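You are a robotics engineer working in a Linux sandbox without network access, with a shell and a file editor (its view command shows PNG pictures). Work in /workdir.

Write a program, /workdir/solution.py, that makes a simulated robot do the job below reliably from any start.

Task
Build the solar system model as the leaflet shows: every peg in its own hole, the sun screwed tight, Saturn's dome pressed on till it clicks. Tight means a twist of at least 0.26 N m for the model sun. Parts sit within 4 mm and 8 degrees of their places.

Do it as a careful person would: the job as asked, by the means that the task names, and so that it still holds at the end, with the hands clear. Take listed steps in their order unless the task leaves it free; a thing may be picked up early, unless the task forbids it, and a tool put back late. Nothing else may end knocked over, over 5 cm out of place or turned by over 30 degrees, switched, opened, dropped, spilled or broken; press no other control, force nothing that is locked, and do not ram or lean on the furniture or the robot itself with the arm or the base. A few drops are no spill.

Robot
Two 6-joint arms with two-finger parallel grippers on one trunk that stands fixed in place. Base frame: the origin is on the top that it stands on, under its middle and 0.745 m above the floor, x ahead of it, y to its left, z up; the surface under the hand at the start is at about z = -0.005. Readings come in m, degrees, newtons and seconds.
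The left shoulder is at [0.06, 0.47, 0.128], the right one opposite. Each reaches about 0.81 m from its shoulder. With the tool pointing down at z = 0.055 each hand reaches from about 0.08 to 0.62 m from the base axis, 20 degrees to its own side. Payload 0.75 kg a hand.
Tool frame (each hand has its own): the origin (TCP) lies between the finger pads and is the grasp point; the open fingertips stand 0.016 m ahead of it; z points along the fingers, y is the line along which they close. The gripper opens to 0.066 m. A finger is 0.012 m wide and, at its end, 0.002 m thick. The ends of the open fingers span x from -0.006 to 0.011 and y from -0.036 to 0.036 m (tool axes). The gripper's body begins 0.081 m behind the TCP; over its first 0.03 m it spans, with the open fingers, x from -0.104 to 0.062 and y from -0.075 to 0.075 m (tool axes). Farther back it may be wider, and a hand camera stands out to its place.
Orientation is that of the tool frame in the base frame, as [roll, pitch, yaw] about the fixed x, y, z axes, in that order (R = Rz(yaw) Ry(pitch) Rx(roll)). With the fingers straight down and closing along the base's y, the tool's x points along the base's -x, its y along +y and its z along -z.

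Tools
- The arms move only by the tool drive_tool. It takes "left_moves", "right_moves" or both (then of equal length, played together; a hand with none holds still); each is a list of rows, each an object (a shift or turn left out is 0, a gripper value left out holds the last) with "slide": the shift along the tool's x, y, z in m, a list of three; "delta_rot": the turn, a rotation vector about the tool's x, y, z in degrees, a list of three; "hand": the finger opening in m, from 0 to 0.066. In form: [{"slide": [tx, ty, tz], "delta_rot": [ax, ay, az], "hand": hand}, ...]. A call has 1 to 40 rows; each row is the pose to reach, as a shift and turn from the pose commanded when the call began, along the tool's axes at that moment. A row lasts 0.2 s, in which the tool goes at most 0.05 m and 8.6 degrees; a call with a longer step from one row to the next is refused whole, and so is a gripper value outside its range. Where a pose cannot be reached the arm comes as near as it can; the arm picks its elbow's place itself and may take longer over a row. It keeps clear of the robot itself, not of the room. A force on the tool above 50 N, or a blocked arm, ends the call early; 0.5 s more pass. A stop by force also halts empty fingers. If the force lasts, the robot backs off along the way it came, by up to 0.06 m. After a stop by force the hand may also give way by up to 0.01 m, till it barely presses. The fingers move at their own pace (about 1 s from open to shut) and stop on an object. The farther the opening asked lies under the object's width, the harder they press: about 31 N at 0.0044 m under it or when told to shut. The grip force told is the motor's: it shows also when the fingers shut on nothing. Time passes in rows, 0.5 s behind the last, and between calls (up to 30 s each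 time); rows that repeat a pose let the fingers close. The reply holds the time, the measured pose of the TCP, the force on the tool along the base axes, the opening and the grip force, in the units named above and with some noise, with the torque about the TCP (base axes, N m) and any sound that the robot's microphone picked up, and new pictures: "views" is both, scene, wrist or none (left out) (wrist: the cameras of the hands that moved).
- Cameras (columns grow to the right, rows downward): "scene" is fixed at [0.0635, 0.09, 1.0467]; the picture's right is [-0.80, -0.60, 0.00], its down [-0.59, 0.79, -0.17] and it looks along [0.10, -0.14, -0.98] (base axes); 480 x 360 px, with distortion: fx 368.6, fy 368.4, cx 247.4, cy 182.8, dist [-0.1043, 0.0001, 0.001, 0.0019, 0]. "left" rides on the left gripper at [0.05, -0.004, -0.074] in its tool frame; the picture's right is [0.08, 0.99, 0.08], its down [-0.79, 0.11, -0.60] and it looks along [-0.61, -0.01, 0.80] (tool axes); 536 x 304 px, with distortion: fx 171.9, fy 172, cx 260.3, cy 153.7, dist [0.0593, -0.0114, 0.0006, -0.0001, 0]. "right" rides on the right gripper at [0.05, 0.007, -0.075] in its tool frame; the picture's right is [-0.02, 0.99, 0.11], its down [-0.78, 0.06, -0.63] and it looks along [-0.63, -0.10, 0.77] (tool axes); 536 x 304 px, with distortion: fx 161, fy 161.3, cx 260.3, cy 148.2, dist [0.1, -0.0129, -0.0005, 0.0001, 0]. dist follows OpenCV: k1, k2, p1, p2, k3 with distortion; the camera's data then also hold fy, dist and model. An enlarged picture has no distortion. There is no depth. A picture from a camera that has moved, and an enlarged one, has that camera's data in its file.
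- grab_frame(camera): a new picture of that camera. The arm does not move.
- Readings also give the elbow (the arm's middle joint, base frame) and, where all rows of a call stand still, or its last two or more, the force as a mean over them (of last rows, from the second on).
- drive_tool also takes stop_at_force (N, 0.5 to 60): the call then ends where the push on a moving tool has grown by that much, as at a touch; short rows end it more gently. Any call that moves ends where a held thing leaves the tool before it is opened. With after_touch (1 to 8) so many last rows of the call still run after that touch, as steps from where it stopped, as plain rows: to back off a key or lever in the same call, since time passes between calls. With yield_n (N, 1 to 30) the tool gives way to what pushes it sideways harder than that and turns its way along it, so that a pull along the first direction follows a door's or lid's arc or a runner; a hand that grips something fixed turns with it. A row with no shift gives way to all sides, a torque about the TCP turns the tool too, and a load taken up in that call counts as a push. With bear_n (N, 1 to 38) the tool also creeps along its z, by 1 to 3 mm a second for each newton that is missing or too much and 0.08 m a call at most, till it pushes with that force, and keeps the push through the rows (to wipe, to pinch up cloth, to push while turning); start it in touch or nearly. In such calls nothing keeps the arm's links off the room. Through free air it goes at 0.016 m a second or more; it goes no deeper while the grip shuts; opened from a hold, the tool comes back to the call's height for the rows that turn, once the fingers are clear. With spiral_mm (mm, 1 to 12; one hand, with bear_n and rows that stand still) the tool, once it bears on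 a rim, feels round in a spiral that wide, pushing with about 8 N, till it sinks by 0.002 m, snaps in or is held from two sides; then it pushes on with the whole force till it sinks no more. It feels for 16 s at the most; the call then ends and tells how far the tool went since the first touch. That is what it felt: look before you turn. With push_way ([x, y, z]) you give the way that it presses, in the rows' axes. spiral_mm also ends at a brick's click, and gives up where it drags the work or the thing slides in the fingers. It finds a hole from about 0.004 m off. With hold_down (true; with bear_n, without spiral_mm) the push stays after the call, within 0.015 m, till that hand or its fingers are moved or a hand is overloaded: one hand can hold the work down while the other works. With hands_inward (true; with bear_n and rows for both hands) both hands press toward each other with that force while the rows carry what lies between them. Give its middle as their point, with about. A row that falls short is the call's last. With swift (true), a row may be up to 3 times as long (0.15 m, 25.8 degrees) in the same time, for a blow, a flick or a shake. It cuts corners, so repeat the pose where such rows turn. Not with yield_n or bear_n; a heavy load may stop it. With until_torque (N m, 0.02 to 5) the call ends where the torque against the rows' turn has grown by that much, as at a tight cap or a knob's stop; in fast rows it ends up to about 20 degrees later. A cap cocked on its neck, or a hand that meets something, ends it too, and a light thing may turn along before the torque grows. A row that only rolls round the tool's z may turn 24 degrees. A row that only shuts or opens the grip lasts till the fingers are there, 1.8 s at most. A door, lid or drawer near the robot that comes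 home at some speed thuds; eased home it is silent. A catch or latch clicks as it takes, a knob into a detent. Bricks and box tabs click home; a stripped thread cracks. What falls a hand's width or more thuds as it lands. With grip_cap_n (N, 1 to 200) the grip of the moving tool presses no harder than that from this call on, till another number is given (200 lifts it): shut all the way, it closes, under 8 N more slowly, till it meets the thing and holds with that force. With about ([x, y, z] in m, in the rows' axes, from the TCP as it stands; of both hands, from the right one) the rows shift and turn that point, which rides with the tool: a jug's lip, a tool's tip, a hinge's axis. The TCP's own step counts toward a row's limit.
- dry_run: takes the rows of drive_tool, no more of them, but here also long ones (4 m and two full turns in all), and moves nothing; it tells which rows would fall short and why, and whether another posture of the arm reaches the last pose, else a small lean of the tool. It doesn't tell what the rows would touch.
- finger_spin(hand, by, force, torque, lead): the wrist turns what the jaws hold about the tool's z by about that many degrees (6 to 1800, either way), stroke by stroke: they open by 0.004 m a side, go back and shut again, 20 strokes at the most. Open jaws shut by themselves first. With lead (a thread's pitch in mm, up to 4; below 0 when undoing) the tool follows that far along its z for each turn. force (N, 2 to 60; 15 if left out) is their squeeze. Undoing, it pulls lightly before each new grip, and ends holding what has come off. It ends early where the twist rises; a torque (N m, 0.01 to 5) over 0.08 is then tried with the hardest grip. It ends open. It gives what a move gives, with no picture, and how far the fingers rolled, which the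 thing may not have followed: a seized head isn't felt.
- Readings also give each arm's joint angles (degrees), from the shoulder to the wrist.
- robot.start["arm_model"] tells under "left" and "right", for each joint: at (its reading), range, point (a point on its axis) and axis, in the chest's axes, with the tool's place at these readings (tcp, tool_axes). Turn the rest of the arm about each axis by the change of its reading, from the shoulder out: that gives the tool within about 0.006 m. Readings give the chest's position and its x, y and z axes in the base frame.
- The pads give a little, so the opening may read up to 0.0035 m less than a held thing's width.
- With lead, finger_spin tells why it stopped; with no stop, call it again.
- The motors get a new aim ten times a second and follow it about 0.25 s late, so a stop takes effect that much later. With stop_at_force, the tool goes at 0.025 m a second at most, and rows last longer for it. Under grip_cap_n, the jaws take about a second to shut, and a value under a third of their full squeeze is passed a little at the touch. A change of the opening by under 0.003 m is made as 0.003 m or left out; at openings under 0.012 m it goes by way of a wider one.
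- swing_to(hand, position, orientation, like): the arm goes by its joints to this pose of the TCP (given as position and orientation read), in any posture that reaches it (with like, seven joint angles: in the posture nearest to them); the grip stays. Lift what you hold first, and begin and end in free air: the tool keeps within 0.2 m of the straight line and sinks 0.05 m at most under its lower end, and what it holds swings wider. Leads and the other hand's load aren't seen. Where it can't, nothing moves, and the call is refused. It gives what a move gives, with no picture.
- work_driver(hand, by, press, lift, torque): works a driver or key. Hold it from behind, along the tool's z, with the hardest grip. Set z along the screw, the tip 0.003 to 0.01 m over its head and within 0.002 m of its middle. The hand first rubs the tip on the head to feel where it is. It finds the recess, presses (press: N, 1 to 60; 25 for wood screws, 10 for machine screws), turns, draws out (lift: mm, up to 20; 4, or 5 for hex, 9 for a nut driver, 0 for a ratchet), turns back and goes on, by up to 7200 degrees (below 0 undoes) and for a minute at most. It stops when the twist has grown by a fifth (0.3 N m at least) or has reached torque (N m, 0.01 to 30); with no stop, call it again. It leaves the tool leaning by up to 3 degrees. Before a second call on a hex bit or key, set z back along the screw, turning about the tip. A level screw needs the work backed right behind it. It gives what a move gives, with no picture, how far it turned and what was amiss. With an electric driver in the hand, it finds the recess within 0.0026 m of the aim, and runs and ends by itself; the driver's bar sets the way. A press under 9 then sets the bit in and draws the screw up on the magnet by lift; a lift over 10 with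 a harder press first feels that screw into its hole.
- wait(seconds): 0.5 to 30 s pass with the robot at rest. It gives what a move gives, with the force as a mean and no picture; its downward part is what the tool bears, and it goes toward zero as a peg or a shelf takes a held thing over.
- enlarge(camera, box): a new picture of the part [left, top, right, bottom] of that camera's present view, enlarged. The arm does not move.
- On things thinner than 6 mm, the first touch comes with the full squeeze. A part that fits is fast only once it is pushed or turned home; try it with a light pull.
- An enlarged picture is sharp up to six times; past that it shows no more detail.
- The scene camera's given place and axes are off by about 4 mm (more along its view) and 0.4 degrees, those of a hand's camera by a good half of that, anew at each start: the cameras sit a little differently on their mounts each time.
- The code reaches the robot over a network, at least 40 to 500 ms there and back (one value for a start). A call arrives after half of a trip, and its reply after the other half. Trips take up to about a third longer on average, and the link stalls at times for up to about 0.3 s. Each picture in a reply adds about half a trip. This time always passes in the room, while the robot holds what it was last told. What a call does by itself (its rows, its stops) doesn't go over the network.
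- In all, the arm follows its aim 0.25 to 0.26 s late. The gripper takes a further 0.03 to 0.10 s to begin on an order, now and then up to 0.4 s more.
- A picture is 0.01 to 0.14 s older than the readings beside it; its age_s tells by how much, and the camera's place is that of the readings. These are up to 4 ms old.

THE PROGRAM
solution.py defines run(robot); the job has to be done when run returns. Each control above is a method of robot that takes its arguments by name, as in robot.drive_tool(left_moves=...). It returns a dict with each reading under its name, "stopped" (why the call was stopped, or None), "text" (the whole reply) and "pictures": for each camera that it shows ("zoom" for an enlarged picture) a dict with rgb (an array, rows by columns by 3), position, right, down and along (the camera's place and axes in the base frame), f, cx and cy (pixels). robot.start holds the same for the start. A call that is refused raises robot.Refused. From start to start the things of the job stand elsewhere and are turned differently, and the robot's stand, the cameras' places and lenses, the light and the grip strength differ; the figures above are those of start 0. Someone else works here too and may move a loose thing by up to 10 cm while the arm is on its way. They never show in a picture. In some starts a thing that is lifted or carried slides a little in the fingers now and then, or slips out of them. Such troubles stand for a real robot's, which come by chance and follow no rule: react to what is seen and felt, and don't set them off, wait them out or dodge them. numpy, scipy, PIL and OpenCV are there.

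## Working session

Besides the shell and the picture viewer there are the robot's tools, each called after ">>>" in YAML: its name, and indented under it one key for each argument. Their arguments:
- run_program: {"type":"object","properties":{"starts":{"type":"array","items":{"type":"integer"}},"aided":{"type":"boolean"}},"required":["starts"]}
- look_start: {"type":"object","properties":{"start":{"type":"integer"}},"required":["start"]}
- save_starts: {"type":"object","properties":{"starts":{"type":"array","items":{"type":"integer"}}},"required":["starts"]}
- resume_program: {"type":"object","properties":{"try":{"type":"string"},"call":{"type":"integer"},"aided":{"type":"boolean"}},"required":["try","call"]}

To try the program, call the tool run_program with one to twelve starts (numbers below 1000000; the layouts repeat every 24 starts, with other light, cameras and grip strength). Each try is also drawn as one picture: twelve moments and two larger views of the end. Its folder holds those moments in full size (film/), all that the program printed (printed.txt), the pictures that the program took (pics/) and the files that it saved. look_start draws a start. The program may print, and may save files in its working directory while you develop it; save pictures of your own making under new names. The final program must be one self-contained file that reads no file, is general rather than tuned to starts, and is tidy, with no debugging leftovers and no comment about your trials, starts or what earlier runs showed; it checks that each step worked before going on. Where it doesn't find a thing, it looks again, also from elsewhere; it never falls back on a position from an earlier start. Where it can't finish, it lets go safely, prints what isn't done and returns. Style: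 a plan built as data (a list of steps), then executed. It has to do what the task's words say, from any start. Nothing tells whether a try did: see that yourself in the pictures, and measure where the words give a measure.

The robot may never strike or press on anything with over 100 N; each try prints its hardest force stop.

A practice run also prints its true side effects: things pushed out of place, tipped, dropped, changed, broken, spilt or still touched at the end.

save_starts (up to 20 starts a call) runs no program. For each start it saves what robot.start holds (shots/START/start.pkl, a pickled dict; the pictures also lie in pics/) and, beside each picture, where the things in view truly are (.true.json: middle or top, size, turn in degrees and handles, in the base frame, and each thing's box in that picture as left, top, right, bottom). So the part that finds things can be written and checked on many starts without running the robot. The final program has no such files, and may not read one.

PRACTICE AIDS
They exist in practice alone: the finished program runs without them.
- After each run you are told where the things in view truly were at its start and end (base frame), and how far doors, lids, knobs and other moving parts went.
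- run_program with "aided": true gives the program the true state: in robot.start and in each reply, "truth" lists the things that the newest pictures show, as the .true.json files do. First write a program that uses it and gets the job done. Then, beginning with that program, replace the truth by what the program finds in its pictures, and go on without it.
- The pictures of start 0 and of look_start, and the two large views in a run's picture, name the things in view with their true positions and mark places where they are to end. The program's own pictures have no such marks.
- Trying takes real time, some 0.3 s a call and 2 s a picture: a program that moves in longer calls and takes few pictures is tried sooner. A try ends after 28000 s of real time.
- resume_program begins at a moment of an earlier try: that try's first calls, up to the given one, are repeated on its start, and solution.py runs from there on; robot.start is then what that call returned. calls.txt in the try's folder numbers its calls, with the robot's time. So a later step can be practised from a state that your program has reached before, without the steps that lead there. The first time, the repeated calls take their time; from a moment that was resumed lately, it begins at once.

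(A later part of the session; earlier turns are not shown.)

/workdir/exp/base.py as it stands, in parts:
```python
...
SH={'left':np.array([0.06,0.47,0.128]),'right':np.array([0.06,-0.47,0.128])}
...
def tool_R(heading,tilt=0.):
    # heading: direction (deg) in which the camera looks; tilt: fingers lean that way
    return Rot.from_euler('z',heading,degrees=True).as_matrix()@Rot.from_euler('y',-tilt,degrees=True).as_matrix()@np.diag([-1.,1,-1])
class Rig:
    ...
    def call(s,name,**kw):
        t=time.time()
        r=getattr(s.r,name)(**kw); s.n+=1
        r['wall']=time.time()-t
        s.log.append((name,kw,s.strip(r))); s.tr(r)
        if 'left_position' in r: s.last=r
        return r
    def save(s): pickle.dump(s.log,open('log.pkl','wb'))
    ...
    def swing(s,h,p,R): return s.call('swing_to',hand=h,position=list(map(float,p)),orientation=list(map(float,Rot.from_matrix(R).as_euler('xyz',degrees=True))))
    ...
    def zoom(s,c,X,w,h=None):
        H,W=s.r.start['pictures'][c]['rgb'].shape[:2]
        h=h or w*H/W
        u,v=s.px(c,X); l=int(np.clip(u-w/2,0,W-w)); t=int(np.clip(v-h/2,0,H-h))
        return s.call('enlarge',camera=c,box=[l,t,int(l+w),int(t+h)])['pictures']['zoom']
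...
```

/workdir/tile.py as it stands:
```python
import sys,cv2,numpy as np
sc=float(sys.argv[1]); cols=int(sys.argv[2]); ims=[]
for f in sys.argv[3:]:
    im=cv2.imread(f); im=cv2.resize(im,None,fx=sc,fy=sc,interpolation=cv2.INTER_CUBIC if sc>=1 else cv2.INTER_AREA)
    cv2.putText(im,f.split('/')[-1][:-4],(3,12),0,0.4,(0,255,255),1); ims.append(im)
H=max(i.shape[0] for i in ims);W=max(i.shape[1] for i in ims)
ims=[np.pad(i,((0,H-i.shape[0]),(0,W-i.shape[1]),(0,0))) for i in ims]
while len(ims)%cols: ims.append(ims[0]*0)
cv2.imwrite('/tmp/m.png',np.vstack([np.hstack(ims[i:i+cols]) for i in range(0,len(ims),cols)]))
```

>>> run_program:
  starts: [1]
  aided: true

```text
start 1: the program ran to its end; ended at 63 s after 81 calls; force stops 0; side effects: none; picture: runs/005_start1/film.png
truly, at the start (base frame, m): model mercury middle [0.134, -0.288, 0.016], turned -13.0 degrees; model venus middle [0.435, 0.228, -0.001], turned 86.0 degrees; model earth middle [0.108, -0.087, 0.019], turned -102.0 degrees; model mars middle [0.317, 0.333, 0.017], turned -170.0 degrees; model jupiter middle [0.238, 0.276, 0.031], turned 153.0 degrees; saturn bowl middle [0.354, -0.188, 0.025], turned 124.0 degrees; model uranus middle [0.104, 0.006, 0.021], turned -32.0 degrees; model neptune middle [0.3, 0.194, 0.026], turned 148.0 degrees; model moon middle [0.184, 0.272, 0.021], turned 129.0 degrees; saturn ring middle [0.32, -0.261, 0.01], turned 110.0 degrees; model sun middle [0.424, -0.179, 0.018], turned 90.0 degrees; saturn dome middle [0.398, -0.253, 0.02], turned -85.0 degrees; orbit disc middle [0.301, -0.012, 0.012], turned -85.0 degrees; cream work board middle [0.301, -0.012, 0.004], turned -85.0 degrees; solar system leaflet middle [0.565, -0.04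, 0.124], turned -84.0 degrees; pink t-shirt middle [0.376, -0.482, 0.023], its own corners (two of the hem, then the upper outer ends) [[0.388, -0.56, -0.007], [0.373, -0.489, -0.007], [0.47, -0.423, -0.007], [0.305, -0.544, -0.007]], the middle of its top edge [0.391, -0.396, -0.003], 20% lying open
truly, at the end (base frame, m): model mercury middle [0.134, -0.288, 0.016], turned -13.0 degrees; model venus middle [0.435, 0.228, -0.001], turned 86.0 degrees; model earth middle [0.108, -0.087, 0.019], turned -102.0 degrees; model mars middle [0.317, 0.333, 0.017], turned -170.0 degrees; model jupiter middle [0.238, 0.276, 0.031], turned 153.0 degrees; saturn bowl middle [0.354, -0.188, 0.025], turned 124.0 degrees; model uranus middle [0.104, 0.006, 0.021], turned -32.0 degrees; model neptune middle [0.3, 0.194, 0.026], turned 148.0 degrees; model moon middle [0.184, 0.272, 0.021], turned 129.0 degrees; saturn ring middle [0.32, -0.261, 0.01], turned 110.0 degrees; model sun middle [0.424, -0.179, 0.018], turned 90.0 degrees; saturn dome middle [0.398, -0.253, 0.02], turned -85.0 degrees; orbit disc middle [0.301, -0.012, 0.012], turned -85.0 degrees; cream work board middle [0.301, -0.012, 0.004], turned -85.0 degrees; pink t-shirt middle [0.376, -0.482, 0.023], its own corners (two of the hem, then the upper outer ends) [[0.388, -0.56, -0.007], [0.373, -0.489, -0.007], [0.47, -0.423, -0.007], [0.305, -0.544, -0.007]], the middle of its top edge [0.391, -0.396, -0.003], 20% lying open; solar system leaflet middle [0.565, -0.04, 0.124], turned -84.0 degrees
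 0.0197, 0.1024] [179.9, -1.5, 119.9] F [-3.2, 4.3, -0.9] T [-0.04, -0.01, -0.03] g 0.066 0.1 [62.0, 34.3, 0.0, 63.4, 0.0, 83.9, 1.8] None
77 2 -2 60.2 [0.3001, 0.0192, 0.1024] [179.9, -1.3, 119.9] F [1.3, -2.0, 0.8] T [0.05, 0.03, 0.0] g 0.066 0.1 [62.0, 34.3, 0.0, 63.4, 0.0, 83.7, 1.8] None
78 2 -2 61.0 [0.3004, 0.0185, 0.1024] [179.9, -1.1, 119.9] F [0.4, -1.4, 1.8] T [0.07, 0.06, -0.01] g 0.066 0.0 [62.0, 34.3, 0.0, 63.4, 0.0, 83.5, 1.8] None
79 2 -2 61.7 [0.3007, 0.018, 0.1024] [180.0, -0.9, 119.9] F [0.2, -2.4, 1.9] T [0.03, 0.02, -0.01] g 0.066 0.0 [62.0, 34.3, 0.0, 63.4, 0.0, 83.3, 1.8] None
80 2 2 62.5 [0.3003, 0.0183, 0.1015] [179.9, -1.1, 119.9] F [1.8, -2.6, 2.1] T [0.01, 0.06, -0.01] g 0.066 0.0 [62.0, 34.3, 0.0, 63.5, 0.0, 83.3, 1.8] None
[('start', 0), ('swing_to', 1.19), ('swing_to', 0.91), ('enlarge', 0.41), ('enlarge', 0.3), ('enlarge', 0.28), ('enlarge', 0.36), ('enlarge', 0.29), ('wait', 1.33), ('drive_tool', 0.62), ('drive_tool', 0.49), ('drive_tool', 0.44), ('drive_tool', 0.45), ('drive_tool', 0.46), ('drive_tool', 0.49), ('drive_tool', 0.48), ('drive_tool', 0.63), ('drive_tool', 0.47), ('drive_tool', 0.48), ('drive_tool', 0.49), ('drive_tool', 0.5), ('drive_tool', 0.51), ('drive_tool', 0.47), ('drive_tool', 0.63), ('drive_tool', 0.52), ('drive_tool', 0.53), ('drive_tool', 0.5), ('drive_tool', 0.5), ('drive_tool', 0.48), ('drive_tool', 0.48), ('drive_tool', 0.69), ('drive_tool', 0.54), ('drive_tool', 0.52), ('drive_tool', 0.51), ('drive_tool', 0.5), ('drive_tool', 0.51), ('drive_tool', 0.54), ('drive_tool', 0.69), ('drive_tool', 0.52), ('drive_tool', 0.52), ('drive_tool', 0.52), ('drive_tool', 0.5), ('drive_tool', 0.5), ('drive_tool', 0.54), ('drive_tool', 0.69), ('drive_tool', 0.5), ('drive_tool', 0.51), ('drive_tool', 0.51), ('drive_tool', 0.49),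 ('drive_tool', 0.48), ('drive_tool', 0.48), ('drive_tool', 0.66), ('drive_tool', 0.52), ('drive_tool', 0.51), ('drive_tool', 0.53), ('drive_tool', 0.52), ('drive_tool', 0.53), ('drive_tool', 0.5), ('drive_tool', 0.68), ('drive_tool', 0.5), ('drive_tool', 0.49), ('drive_tool', 0.49), ('drive_tool', 0.47), ('drive_tool', 0.54), ('drive_tool', 0.54), ('drive_tool', 0.73), ('drive_tool', 0.52), ('drive_tool', 0.52), ('drive_tool', 0.51), ('drive_tool', 0.5), ('drive_tool', 0.48), ('drive_tool', 0.5), ('drive_tool', 0.64), ('drive_tool', 0.5), ('drive_tool', 0.52), ('drive_tool', 0.53), ('drive_tool', 0.56), ('drive_tool', 0.53), ('drive_tool', 0.54), ('drive_tool', 0.69), ('drive_tool', 0.48)]
```

```bash
cd /workdir; head -82 runs/005_start1/printed.txt | sed -e 's/T \[[^]]*\] g 0.066 0..//' -e 's/None//' -e 's/, / /g' | cut -c1-330; P=runs/005_start1/pics; python3 tile.py 1 3 $P/*zoom.png
```

```text
2 swing [0.301 0.018 0.112] 3.1 [0.3011 0.0195 0.1071] [-180.0 -0.6 120.4] F [0.1 0.1 2.1]  [61.8 33.6 0.0 63.6 0.0 83.4 2.2] 
[0 0 536 304] (306 536 3) 191.3 277.6 148.7 0.4069037437438965 1.06 times; it has an f cx and cy of its own
[100 0 400 300] (306 536 3) 193.8 281.2 150.6 0.29658961296081543 1.07 times; it has an f cx and cy of its own
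[200 0 300 300] (306 536 3) 193.7 280.9 150.6 0.28272366523742676 1.07 times; it has an f cx and cy of its own
[100 50 400 150] (306 536 3) 340.8 319.5 239.6 0.3550539016723633 1.88 times; it has an f cx and cy of its own
refused -50 is not a number from 0 to 536
[100.5 20.5 250.2 170.7] (306 536 3) 380.2 476.8 256.6 0.29479479789733887 2.10 times; it has an f cx and cy of its own
8 wait 6.2 [0.3011 0.0195 0.1069] [180.0 -0.7 120.3] F [-0.9 0.7 1.5]  [61.8 33.7 0.0 63.6 0.0 83.4 2.1] 
9 0 0.5 7.0 [0.3012 0.0197 0.1056] [180.0 -0.8 120.3] F [-1.4 1.8 0.2]  [61.8 33.8 0.0 63.6 0.0 83.4 2.1] 
10 0 0.5 7.8 [0.3012 0.0197 0.1056] [180.0 -0.8 120.3] F [-2.1 3.1 0.2]  [61.8 33.8 0.0 63.6 0.0 83.4 2.1] 
11 0 0.5 8.6 [0.3012 0.0197 0.1056] [180.0 -0.8 120.3] F [-1.1 2.6 0.2]  [61.8 33.8 0.0 63.6 0.0 83.4 2.1] 
12 0 0.5 9.4 [0.3012 0.0197 0.1056] [180.0 -0.8 120.3] F [-2.0 2.6 0.9]  [61.8 33.8 0.0 63.6 0.0 83.4 2.1] 
13 0 0.5 10.2 [0.3012 0.0197 0.1056] [180.0 -0.8 120.1] F [-1.2 2.8 0.9]  [61.8 33.8 0.0 63.6 0.0 83.4 1.9] 
14 0 0.5 10.9 [0.3011 0.0199 0.1051] [-180.0 -0.9 120.0] F [-3.3 4.6 -0.4]  [61.8 33.8 0.0 63.7 0.0 83.5 1.8] 
15 0 0.5 11.7 [0.3011 0.0199 0.1051] [-180.0 -0.9 120.0] F [-2.1 4.1 0.9]  [61.8 33.9 0.0 63.7 0.0 83.5 1.8] 
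16 0 0.5 12.5 [0.3011 0.0199 0.1051] [-180.0 -0.9 120.0] F [-2.7 2.9 0.6]  [61.8 33.9 0.0 63.7 0.0 83.5 1.8] 
17 0 -0.5 13.3 [0.3011 0.0199 0.1051] [-180.0 -0.9 120.0] F [-3.4 3.0 1.3]  [61.8 33.9 0.0 63.7 0.0 83.5 1.8] 
18 0 -0.5 14.0 [0.3011 0.0199 0.1051] [-180.0 -0.9 120.0] F [-2.8 3.8 0.4]  [61.8 33.9 0.0 63.7 0.0 83.5 1.8] 
19 0 -0.5 14.8 [0.3011 0.0199 0.1051] [-180.0 -0.9 120.0] F [-2.1 3.7 1.2]  [61.8 33.9 0.0 63.6 0.0 83.5 1.8] 
20 0 -0.5 15.6 [0.3012 0.0196 0.1051] [-180.0 -0.9 120.0] F [0.6 -1.2 1.7]  [61.8 33.9 0.0 63.6 0.0 83.4 1.8] 
21 0 -0.5 16.4 [0.3013 0.0196 0.1051] [-180.0 -0.9 120.0] F [-0.1 -0.5 2.1]  [61.8 33.9 0.0 63.6 0.0 83.4 1.8] 
22 0 -0.5 17.2 [0.3012 0.0196 0.1051] [-180.0 -0.9 120.0] F [-0.7 0.3 1.6]  [61.8 33.9 0.0 63.6 0.0 83.4 1.8] 
23 0 -0.5 17.9 [0.3011 0.0196 0.1044] [-180.0 -1.0 120.0] F [-2.8 5.1 0.2]  [61.8 33.9 0.0 63.7 0.0 83.4 1.8] 
24 0 -0.5 18.7 [0.3011 0.0196 0.1044] [-180.0 -1.0 120.0] F [-2.1 4.7 -0.8]  [61.8 33.9 0.0 63.7 0.0 83.4 1.8] 
25 0 -0.5 19.5 [0.301 0.0198 0.1044] [-180.0 -1.0 120.0] F [-3.7 5.3 -0.5]  [61.8 33.9 0.0 63.6 0.0 83.5 1.8] 
26 0 -0.5 20.3 [0.301 0.0198 0.1044] [-180.0 -1.0 120.0] F [-2.3 4.7 -1.1]  [61.8 33.9 0.0 63.6 0.0 83.5 1.8] 
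27 0 2 21.1 [0.3009 0.02 0.1039] [179.9 -1.1 120.0] F [-4.2 5.9 -0.3]  [61.8 34.0 0.0 63.7 0.0 83.5 1.8] 
28 0 2 21.9 [0.3007 0.0204 0.1037] [179.9 -1.3 120.0] F [-4.4 7.1 -1.9]  [61.8 34.0 0.0 63.6 0.0 83.7 1.8] 
29 0 -2 22.6 [0.301 0.0199 0.1035] [179.9 -1.2 120.0] F [-2.7 4.2 -0.1]  [61.8 34.1 0.0 63.5 0.0 83.6 1.8] 
30 0 -2 23.4 [0.3011 0.0194 0.1037] [179.9 -1.1 120.0] F [1.1 -0.6 1.9]  [61.8 34.1 0.0 63.5 0.0 83.5 1.8] 
31 0 -2 24.2 [0.3 0.019 0.1024] [179.9 -1.2 119.9] F [2.1 -3.1 1.7]  [62.0 34.1 0.0 63.7 0.0 83.4 1.8] 
32 0 2 25.0 [0.3 0.0191 0.1024] [179.9 -1.2 119.9] F [-0.3 0.0 0.3]  [62.0 34.1 0.0 63.7 0.0 83.4 1.8] 
33 1 0.5 25.8 [0.3 0.0191 0.1024] [179.9 -1.2 119.9] F [0.6 -1.1 1.9]  [62.0 34.1 0.0 63.7 0.0 83.4 1.8] 
34 1 0.5 26.6 [0.3 0.0191 0.1024] [179.9 -1.2 119.9] F [0.9 -0.8 -0.7]  [62.0 34.1 0.0 63.7 0.0 83.4 1.8] 
35 1 0.5 27.3 [0.2992 0.0206 0.0983] [179.9 -1.5 119.9] F [2.3 -6.1 1.5]  [62.0 34.1 0.0 64.5 0.0 82.9 1.8] 
36 1 0.5 28.1 [0.2991 0.0208 0.0979] [179.9 -1.5 119.9] F [2.9 -5.0 1.8]  [62.0 34.1 0.0 64.5 0.0 82.9 1.8] 
37 1 0.5 28.9 [0.2991 0.0208 0.0979] [179.9 -1.5 119.9] F [3.1 -5.3 1.3]  [62.0 34.1 0.0 64.5 0.0 82.9 1.8] 
38 1 0.5 29.6 [0.2991 0.0208 0.0979] [179.9 -1.5 119.9] F [2.8 -5.1 1.3]  [62.0 34.1 0.0 64.5 0.0 82.9 1.8] 
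39 1 0.5 30.4 [0.2991 0.0208 0.0979] [179.9 -1.5 119.9] F [2.6 -5.6 1.5]  [62.0 34.1 0.0 64.5 0.0 82.9 1.8] 
40 1 0.5 31.2 [0.2991 0.0208 0.0979] [179.9 -1.5 119.9] F [2.7 -5.3 1.3]  [62.0 34.1 0.0 64.5 0.0 82.9 1.8] 
41 1 -0.5 32.0 [0.2991 0.0208 0.0979] [179.9 -1.5 119.9] F [2.4 -2.7 -0.5]  [62.0 34.1 0.0 64.5 0.0 82.9 1.8] 
42 1 -0.5 32.8 [0.2991 0.0208 0.0979] [179.9 -1.5 119.9] F [1.5 -3.1 0.8]  [62.0 34.1 0.0 64.5 0.0 82.9 1.8] 
43 1 -0.5 33.6 [0.2989 0.0212 0.0979] [179.9 -1.6 119.9] F [-0.4 0.3 -1.0]  [62.0 34.1 0.0 64.5 0.0 83.0 1.8] 
44 1 -0.5 34.3 [0.2989 0.0212 0.0979] [179.9 -1.6 119.9] F [-0.7 0.5 -0.6]  [62.0 34.1 0.0 64.5 0.0 83.0 1.8] 
45 1 -0.5 35.1 [0.2989 0.0212 0.0979] [179.9 -1.6 119.9] F [0.0 0.4 -0.7]  [62.0 34.1 0.0 64.5 0.0 83.0 1.8] 
46 1 -0.5 35.9 [0.299 0.0211 0.098] [179.9 -1.6 119.9] F [3.8 -6.0 0.3]  [62.0 34.1 0.0 64.5 0.0 83.0 1.8] 
47 1 -0.5 36.7 [0.299 0.0211 0.0979] [179.9 -1.6 119.9] F [0.5 0.0 -1.0]  [62.0 34.1 0.0 64.5 0.0 83.0 1.8] 
48 1 -0.5 37.5 [0.299 0.0211 0.0979] [179.9 -1.6 119.9] F [0.1 0.7 -0.8]  [62.0 34.1 0.0 64.5 0.0 83.0 1.8] 
49 1 -0.5 38.3 [0.2987 0.0213 0.0992] [179.9 -1.7 119.9] F [-2.2 5.7 -1.2]  [62.0 34.1 0.0 64.4 0.0 83.2 1.8] 
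50 1 -0.5 39.0 [0.2995 0.0207 0.1003] [179.9 -1.5 119.9] F [-3.5 6.2 -1.7]  [62.0 34.1 0.0 64.1 0.0 83.3 1.8] 
51 1 2 39.8 [0.2995 0.0199 0.0999] [179.9 -1.3 119.9] F [2.7 -3.7 0.9]  [62.0 34.1 0.0 64.2 0.0 83.0 1.8] 
52 1 2 40.6 [0.2986 0.0216 0.0972] [179.9 -1.7 119.9] F [4.1 -6.2 0.2]  [62.0 34.1 0.0 64.7 0.0 82.9 1.8] 
53 1 -2 41.4 [0.2983 0.0224 0.097] [179.9 -2.0 119.9] F [-1.0 2.6 -2.0]  [62.0 34.1 0.0 64.7 0.0 83.1 1.8] 
54 1 -2 42.2 [0.2993 0.0207 0.1013] [179.9 -1.6 119.9] F [-3.4 5.8 -1.7]  [62.0 34.1 0.0 64.0 0.0 83.5 1.8] 
55 1 -2 43.0 [0.3003 0.0192 0.1033] [179.9 -1.3 119.9] F [-4.5 8.1 -2.9]  [62.0 34.3 0.0 63.3 0.0 83.8 1.8] 
56 1 2 43.7 [0.3003 0.0186 0.1033] [179.9 -1.1 119.9] F [0.0 0.4 1.8]  [62.0 34.3 0.0 63.3 0.0 83.7 1.8] 
57 2 0.5 44.5 [0.3003 0.0186 0.1033] [179.9 -1.1 119.9] F [0.8 -0.2 1.5]  [62.0 34.3 0.0 63.3 0.0 83.6 1.8] 
58 2 0.5 45.3 [0.3003 0.0186 0.1033] [179.9 -1.2 119.9] F [-0.9 1.2 0.2]  [62.0 34.3 0.0 63.3 0.0 83.7 1.8] 
59 2 0.5 46.1 [0.3003 0.0187 0.1033] [179.9 -1.2 119.9] F [1.0 -2.2 1.2]  [62.0 34.3 0.0 63.2 0.0 83.7 1.8] 
60 2 0.5 46.9 [0.3003 0.0187 0.1033] [179.9 -1.2 119.9] F [1.2 -3.0 0.8]  [62.0 34.3 0.0 63.2 0.0 83.7 1.8] 
61 2 0.5 47.7 [0.3 0.0193 0.1033] [179.9 -1.3 119.9] F [-0.3 0.2 0.9]  [62.0 34.3 0.0 63.2 0.0 83.9 1.8] 
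62 2 0.5 48.5 [0.3 0.0193 0.1033] [179.9 -1.3 119.9] F [0.4 -1.1 0.1]  [62.0 34.3 0.0 63.2 0.0 83.9 1.8] 
63 2 0.5 49.2 [0.2997 0.0198 0.1034] [179.9 -1.5 119.9] F [1.7 -2.3 0.1]  [62.0 34.3 0.0 63.2 0.0 84.0 1.8] 
64 2 0.5 50.0 [0.2997 0.0198 0.1034] [179.9 -1.5 119.9] F [1.8 -2.0 -0.3]  [62.0 34.3 0.0 63.2 0.0 84.0 1.8] 
65 2 -0.5 50.8 [0.2997 0.0198 0.1034] [179.9 -1.5 119.9] F [1.4 -2.7 1.0]  [62.0 34.3 0.0 63.2 0.0 84.0 1.8] 
66 2 -0.5 51.6 [0.2998 0.0201 0.1034] [179.9 -1.6 119.9] F [-3.4 4.7 -1.5]  [62.0 34.3 0.0 63.3 0.0 84.1 1.8] 
67 2 -0.5 52.4 [0.3 0.0198 0.1034] [179.9 -1.5 119.9] F [0.1 0.5 -0.1]  [62.0 34.3 0.0 63.3 0.0 84.1 1.8] 
68 2 -0.5 53.1 [0.3 0.0198 0.1034] [179.9 -1.5 119.9] F [0.6 -0.6 0.0]  [62.0 34.3 0.0 63.3 0.0 84.0 1.8] 
69 2 -0.5 53.9 [0.3003 0.0192 0.1033] [179.9 -1.3 119.9] F [2.2 -2.6 0.7]  [62.0 34.3 0.0 63.2 0.0 83.9 1.8] 
70 2 -0.5 54.7 [0.3005 0.0188 0.1032] [179.9 -1.2 119.9] F [2.3 -3.5 0.8]  [62.0 34.3 0.0 63.3 0.0 83.7 1.8] 
71 2 -0.5 55.5 [0.3001 0.0189 0.1027] [179.9 -1.2 119.9] F [-0.1 -0.4 0.1]  [62.0 34.3 0.0 63.4 0.0 83.6 1.8] 
72 2 -0.5 56.3 [0.3001 0.0189 0.1027] [179.9 -1.2 119.9] F [-0.9 2.6 -0.4]  [62.0 34.3 0.0 63.4 0.0 83.6 1.8] 
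73 2 -0.5 57.0 [0.3003 0.0184 0.1025] [179.9 -1.1 119.9] F [0.8 -2.7 1.5]  [62.0 34.3 0.0 63.4 0.0 83.5 1.8] 
74 2 -0.5 57.8 [0.3003 0.0186 0.1024] [179.9 -1.1 119.9] F [-0.8 -0.6 0.8]  [62.0 34.3 0.0 63.4 0.0 83.5 1.8] 
75 2 2 58.6 [0.3001 0.019 0.1024] [179.9 -1.3 119.9] F [-2.9 4.8 -1.2]  [62.0 34.3 0.0 63.4 0.0 83.6 1.8] 
76 2 2 59.4 [0.2997 0.0197 0.1024] [179.9 -1.5 119.9] F [-3.2 4.3 -0.9]  [62.0 34.3 0.0 63.4 0.0 83.9 1.8] 
77 2 -2 60.2 [0.3001 0.0192 0.1024] [179.9 -1.3 119.9] F [1.3 -2.0 0.8]  [62.0 34.3 0.0 63.4 0.0 83.7 1.8] 
78 2 -2 61.0 [0.3004 0.0185 0.1024] [179.9 -1.1 119.9] F [0.4 -1.4 1.8]  [62.0 34.3 0.0 63.4 0.0 83.5 1.8] 
79 2 -2 61.7 [0.3007 0.018 0.1024] [180.0 -0.9 119.9] F [0.2 -2.4 1.9]  [62.0 34.3 0.0 63.4 0.0 83.3 1.8] 
80 2 2 62.5 [0.3003 0.0183 0.1015] [179.9 -1.1 119.9] F [1.8 -2.6 2.1]  [62.0 34.3 0.0 63.5 0.0 83.3 1.8] 
[('start' 0) ('swing_to' 1.19) ('swing_to' 0.91) ('enlarge' 0.41) ('enlarge' 0.3) ('enlarge' 0.28) ('enlarge' 0.36) ('enlarge' 0.29) ('wait' 1.33) ('drive_tool' 0.62) ('drive_tool' 0.49) ('drive_tool' 0.44) ('drive_tool' 0.45) ('drive_tool' 0.46) ('drive_tool' 0.49) ('drive_tool' 0.48) ('drive_tool' 0.63) ('drive_tool' 0.47) ('d
```

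View /tmp/m.png

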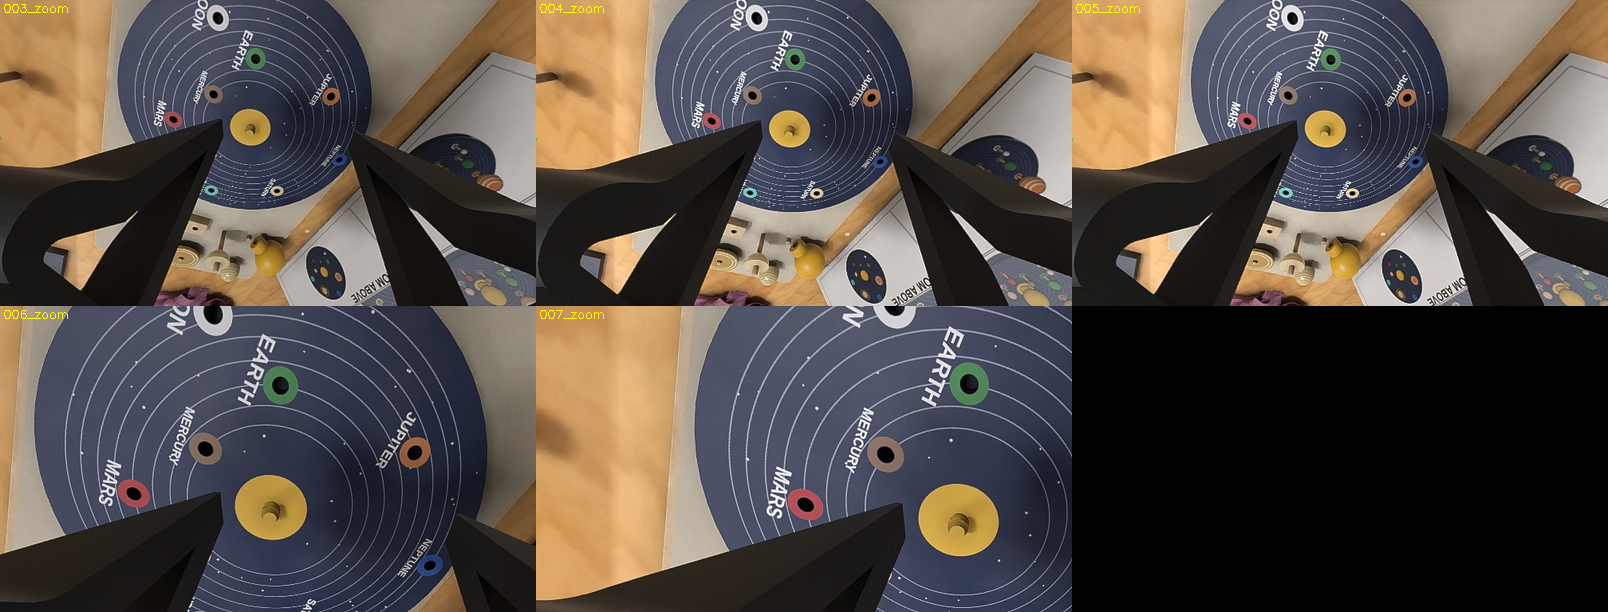

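```bash
cd /workdir; cat > exp/kin.py <<'E'
class Kin:
    J=[0,1,3,4,5,6]
    def __init__(s,start,h):
        m=start['arm_model'][h]; c=np.array(start['chest position'])*[0,0,1]
        s.q0=np.radians(m['at'])[s.J]; s.pt=np.array(m['point'])[s.J]+c
        a=np.array(m['axis'])[s.J]; s.ax=a/np.linalg.norm(a,axis=1)[:,None]
        s.tcp=np.array(m['tcp'])+c; s.R0=Rot.from_matrix(np.array(m['tool_axes']).T).as_matrix()
        s.lim=np.radians(m['range'])[s.J]
    def fk(s,q,full=False):
        R=np.eye(3); t=np.zeros(3); A=[];P=[];T=[]
        for i in range(6):
            A.append(R@s.ax[i]); P.append(R@s.pt[i]+t)
            Ri=cv2.Rodrigues(s.ax[i]*(q[i]-s.q0[i]))[0]
            t=t+R@(s.pt[i]-Ri@s.pt[i]); R=R@Ri; T.append((R,t))
        p=R@s.tcp+t
        if full: return p,R@s.R0,np.array(A),np.array(P)
        return p,R@s.R0
    def ik(s,p,R,q):
        q=np.array(q,float)
        for _ in range(50):
            p0,R0,A,P=s.fk(q,True)
            e=np.r_[p-p0,cv2.Rodrigues(R@R0.T)[0].ravel()]
            if np.abs(e).max()<1e-6: break
            J=np.vstack([np.cross(A,p0-P).T,A.T]); d=np.linalg.solve(J.T@J+1e-7*np.eye(6),J.T@e)
            q+=d*min(1,0.3/np.abs(d).max())
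        return q
def qread(r,h): return np.radians(r[h+'_joint angles'])[Kin.J]
E
cat > exp/e2.py <<'E'
def run(robot):
    g=Rig(robot)
    try: body(g)
    finally: g.save()
def body(g):
    D=np.array(g.truth['disc']['centre']); rng=np.random.default_rng(1)
    g.swing('right',[0.3,-0.5,0.25],tool_R(0))
    g.swing('left',[0.3,0.5,0.25],tool_R(0))
    g.zoom('scene',D,110)
    for h in ('left','right'):
        k=Kin(g.r.start,h); sg=1 if h=='left' else -1
        az=np.degrees(np.arctan2(*(D-SH[h])[1::-1]))
        p=D+[-0.0,0.02*sg,0.1]; R=tool_R(az)
        g.swing(h,p,R); q=k.ik(p,R,qread(g.last,h)); cmd=[p,R]
        def go(q,n=1):
            p,R=k.fk(q); d=cmd[1].T@(p-cmd[0]); w=Rot.from_matrix(cmd[1].T@R).as_rotvec(degrees=True)
            r=g.call('drive_tool',**{h+'_moves':[dict(slide=(d*i/n).tolist(),delta_rot=(w*i/n).tolist()) for i in range(1,n+1)]})
            cmd[:]=p,R; g.log[-1][2]['qc']=q.copy()
        if h=='left':
          for j in range(6):
            st=0.15 if j<3 else 0.1
            for d in [st]*12+[-st]*24+[st]*12:
                q[j]+=np.radians(d); go(q); g.log[-1][2]['j']=j
                g.zoom(h,D,400)
        n=0
        while n<45:
            p=np.array([rng.uniform(0.12,0.42),sg*rng.uniform(-0.08,0.36),rng.uniform(0.11,0.2)])
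            if p[0]>0.34 and abs(p[1])<0.3: continue
            if np.linalg.norm((p-SH[h])[:2])>0.56 or np.linalg.norm((p-SH[h])[:2])<0.2: continue
            a0=np.degrees(np.arctan2(*(p-SH[h])[1::-1]))
            a=np.degrees(np.arctan2(*(D-p)[1::-1]))+rng.uniform(-60,60)
            if np.linalg.norm((p-D)[:2])<0.08: a=a0+rng.uniform(-120,120)
            if abs((a-a0+180)%360-180)>130: continue
            R=tool_R(a,rng.uniform(0,30) if np.linalg.norm((p-D)[:2])>0.08 else 0)
            try: g.swing(h,p,R)
            except g.r.Refused as e: print(e); continue
            n+=1
            g.zoom(h,D,min(536,400*0.2/np.linalg.norm(p-D+[0,0,0.07])))
        g.swing(h,[0.3,0.5*sg,0.25],tool_R(0))
E
cat exp/base.py exp/kin.py exp/e2.py > solution.py
cat > /tmp/rect.py <<'E'
import cv2,json,numpy as np
im=cv2.imread('runs/004_start1/pics/005_zoom.png'); c=json.load(open('runs/004_start1/pics/005_zoom.json'))
a=np.radians(-85); ex=np.array([np.cos(a),np.sin(a),0]); ey=np.array([-np.sin(a),np.cos(a),0])
u,v=np.meshgrid((np.arange(1000)-500)*0.00025,-(np.arange(1000)-500)*0.00025)
X=np.array([0.301,-0.012,0.014])+0.965*(u[...,None]*ex+v[...,None]*ey)-c['position']
z=X@c['along']; o=cv2.remap(im,(c['cx']+c['f']*(X@c['right'])/z).astype('f4'),(c['cy']+c['f']*(X@c['down'])/z).astype('f4'),cv2.INTER_CUBIC)
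cv2.imwrite('/tmp/m.png',o)
E
python3 /tmp/rect.py
```

```text
(no output)
```

View /tmp/m.png

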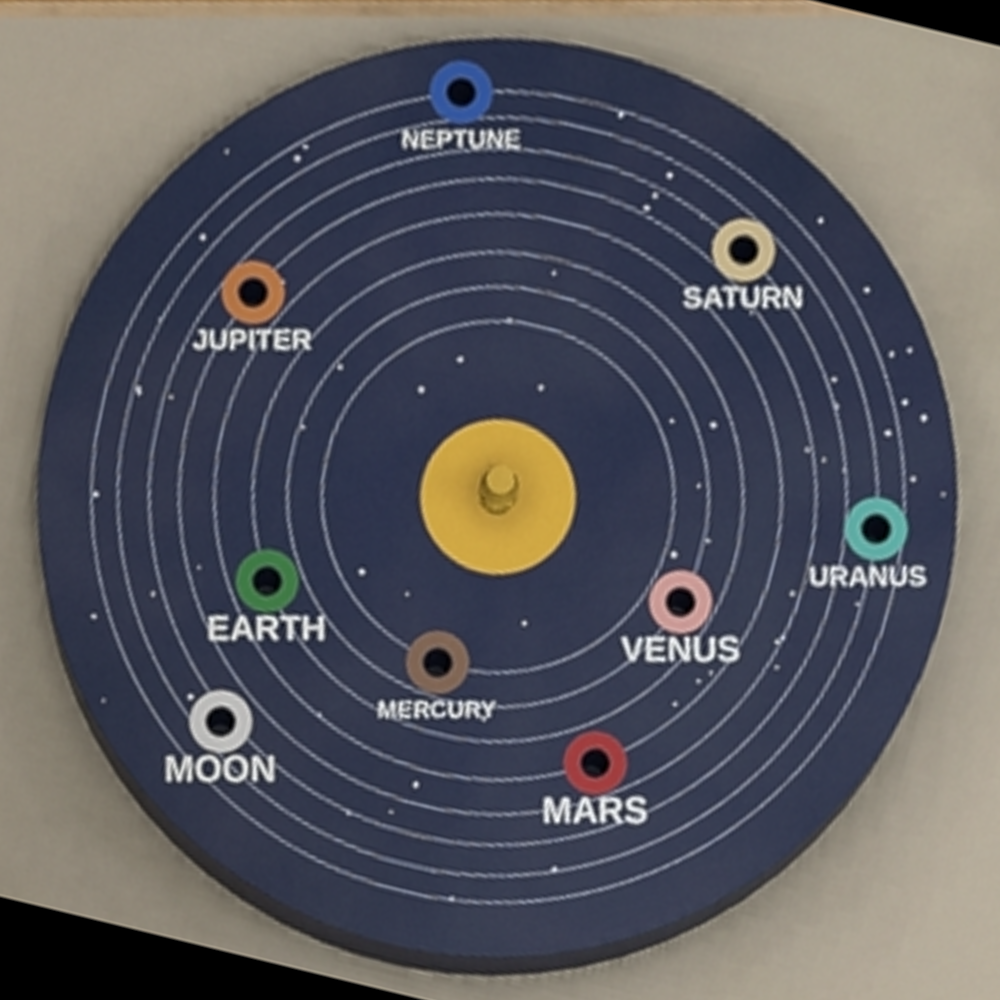

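>>> run_program:
  starts: [1,26]
  aided: true

```text
start 1: the program ran to its end; ended at 454 s after 765 calls; force stops 0; side effects: none; picture: runs/006_start1/film.png
truly, at the start (base frame, m): model mercury middle [0.134, -0.288, 0.016], turned -13.0 degrees; model venus middle [0.435, 0.228, -0.001], turned 86.0 degrees; model earth middle [0.108, -0.087, 0.019], turned -102.0 degrees; model mars middle [0.317, 0.333, 0.017], turned -170.0 degrees; model jupiter middle [0.238, 0.276, 0.031], turned 153.0 degrees; saturn bowl middle [0.354, -0.188, 0.025], turned 124.0 degrees; model uranus middle [0.104, 0.006, 0.021], turned -32.0 degrees; model neptune middle [0.3, 0.194, 0.026], turned 148.0 degrees; model moon middle [0.184, 0.272, 0.021], turned 129.0 degrees; saturn ring middle [0.32, -0.261, 0.01], turned 110.0 degrees; model sun middle [0.424, -0.179, 0.018], turned 90.0 degrees; saturn dome middle [0.398, -0.253, 0.02], turned -85.0 degrees; orbit disc middle [0.301, -0.012, 0.012], turned -85.0 degrees; cream work board middle [0.301, -0.012, 0.004], turned -85.0 degrees; solar system leaflet middle [0.565, -0.04, 0.124], turned -84.0 degrees; pink t-shirt middle [0.376, -0.482, 0.023], its own corners (two of the hem, then the upper outer ends) [[0.388, -0.56, -0.007], [0.373, -0.489, -0.007], [0.47, -0.423, -0.007], [0.305, -0.544, -0.007]], the middle of its top edge [0.391, -0.396, -0.003], 20% lying open
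truly, at the end (base frame, m): model mercury middle [0.134, -0.288, 0.016], turned -13.0 degrees; model venus middle [0.435, 0.228, -0.001], turned 86.0 degrees; model earth middle [0.108, -0.087, 0.019], turned -102.0 degrees; model mars middle [0.317, 0.333, 0.017], turned -170.0 degrees; model jupiter middle [0.238, 0.276, 0.031], turned 153.0 degrees; saturn bowl middle [0.354, -0.188, 0.025], turned 124.0 degrees; model uranus middle [0.104, 0.006, 0.021], turned -32.0 degrees; model neptune middle [0.3, 0.194, 0.026], turned 148.0 degrees; model moon middle [0.184, 0.272, 0.021], turned 129.0 degrees; saturn ring middle [0.32, -0.261, 0.01], turned 110.0 degrees; model sun middle [0.424, -0.179, 0.018], turned 90.0 degrees; saturn dome middle [0.398, -0.253, 0.02], turned -85.0 degrees; pink t-shirt middle [0.376, -0.482, 0.023], its own corners (two of the hem, then the upper outer ends) [[0.388, -0.56, -0.007], [0.373, -0.489, -0.007], [0.47, -0.423, -0.007], [0.305, -0.544, -0.007]], the middle of its top edge [0.391, -0.396, -0.003], 20% lying open
it found no way there; nothing moved
it found no way there; nothing moved

start 26: the program ran to its end; ended at 474 s after 764 calls; force stops 0; side effects: none; picture: runs/006_start26/film.png
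truly, at the start (base frame, m): model mercury middle [0.067, -0.033, 0.023], turned 110.0 degrees; model venus middle [0.418, 0.307, 0.032], turned 101.0 degrees; model earth middle [0.18, -0.097, 0.027], turned 128.0 degrees; model mars middle [0.344, 0.369, 0.008], turned -126.0 degrees; model jupiter middle [0.487, 0.413, 0.034], turned 23.0 degrees; saturn bowl middle [0.325, -0.151, 0.034], turned 52.0 degrees; model uranus middle [0.138, 0.163, 0.029], turned 129.0 degrees; model neptune middle [0.459, 0.345, 0.035], turned -43.0 degrees; model moon middle [0.25, 0.304, 0.029], turned 102.0 degrees; saturn ring middle [0.317, -0.231, 0.017], turned -113.0 degrees; model sun middle [0.391, -0.137, 0.033], turned 148.0 degrees; saturn dome middle [0.4, -0.239, 0.028], turned -96.0 degrees; orbit disc middle [0.35, 0.037, 0.019], turned -96.0 degrees; cream work board middle [0.35, 0.037, 0.01], turned -96.0 degrees; solar system leaflet middle [0.617, 0.003, 0.13], turned -94.0 degrees
truly, at the end (base frame, m): model mercury middle [0.067, -0.033, 0.023], turned 110.0 degrees; model venus middle [0.418, 0.307, 0.032], turned 101.0 degrees; model earth middle [0.18, -0.097, 0.027], turned 128.0 degrees; model mars middle [0.344, 0.369, 0.008], turned -126.0 degrees; model jupiter middle [0.487, 0.413, 0.034], turned 23.0 degrees; saturn bowl middle [0.325, -0.151, 0.034], turned 52.0 degrees; model uranus middle [0.138, 0.163, 0.029], turned 129.0 degrees; model neptune middle [0.459, 0.345, 0.035], turned -43.0 degrees; model moon middle [0.25, 0.304, 0.029], turned 102.0 degrees; saturn ring middle [0.317, -0.231, 0.017], turned -113.0 degrees; model sun middle [0.391, -0.137, 0.033], turned 148.0 degrees; saturn dome middle [0.4, -0.239, 0.028], turned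 -96.0 degrees; pink t-shirt middle [0.329, -0.439, 0.029], its own corners (two of the hem, then the upper outer ends) [[0.325, -0.518, -0.001], [0.324, -0.445, -0.002], [0.432, -0.4, -0.002], [0.247, -0.485, -0.002]], the middle of its top edge [0.36, -0.358, 0.002], 20% lying open
it found no way there; nothing moved
```

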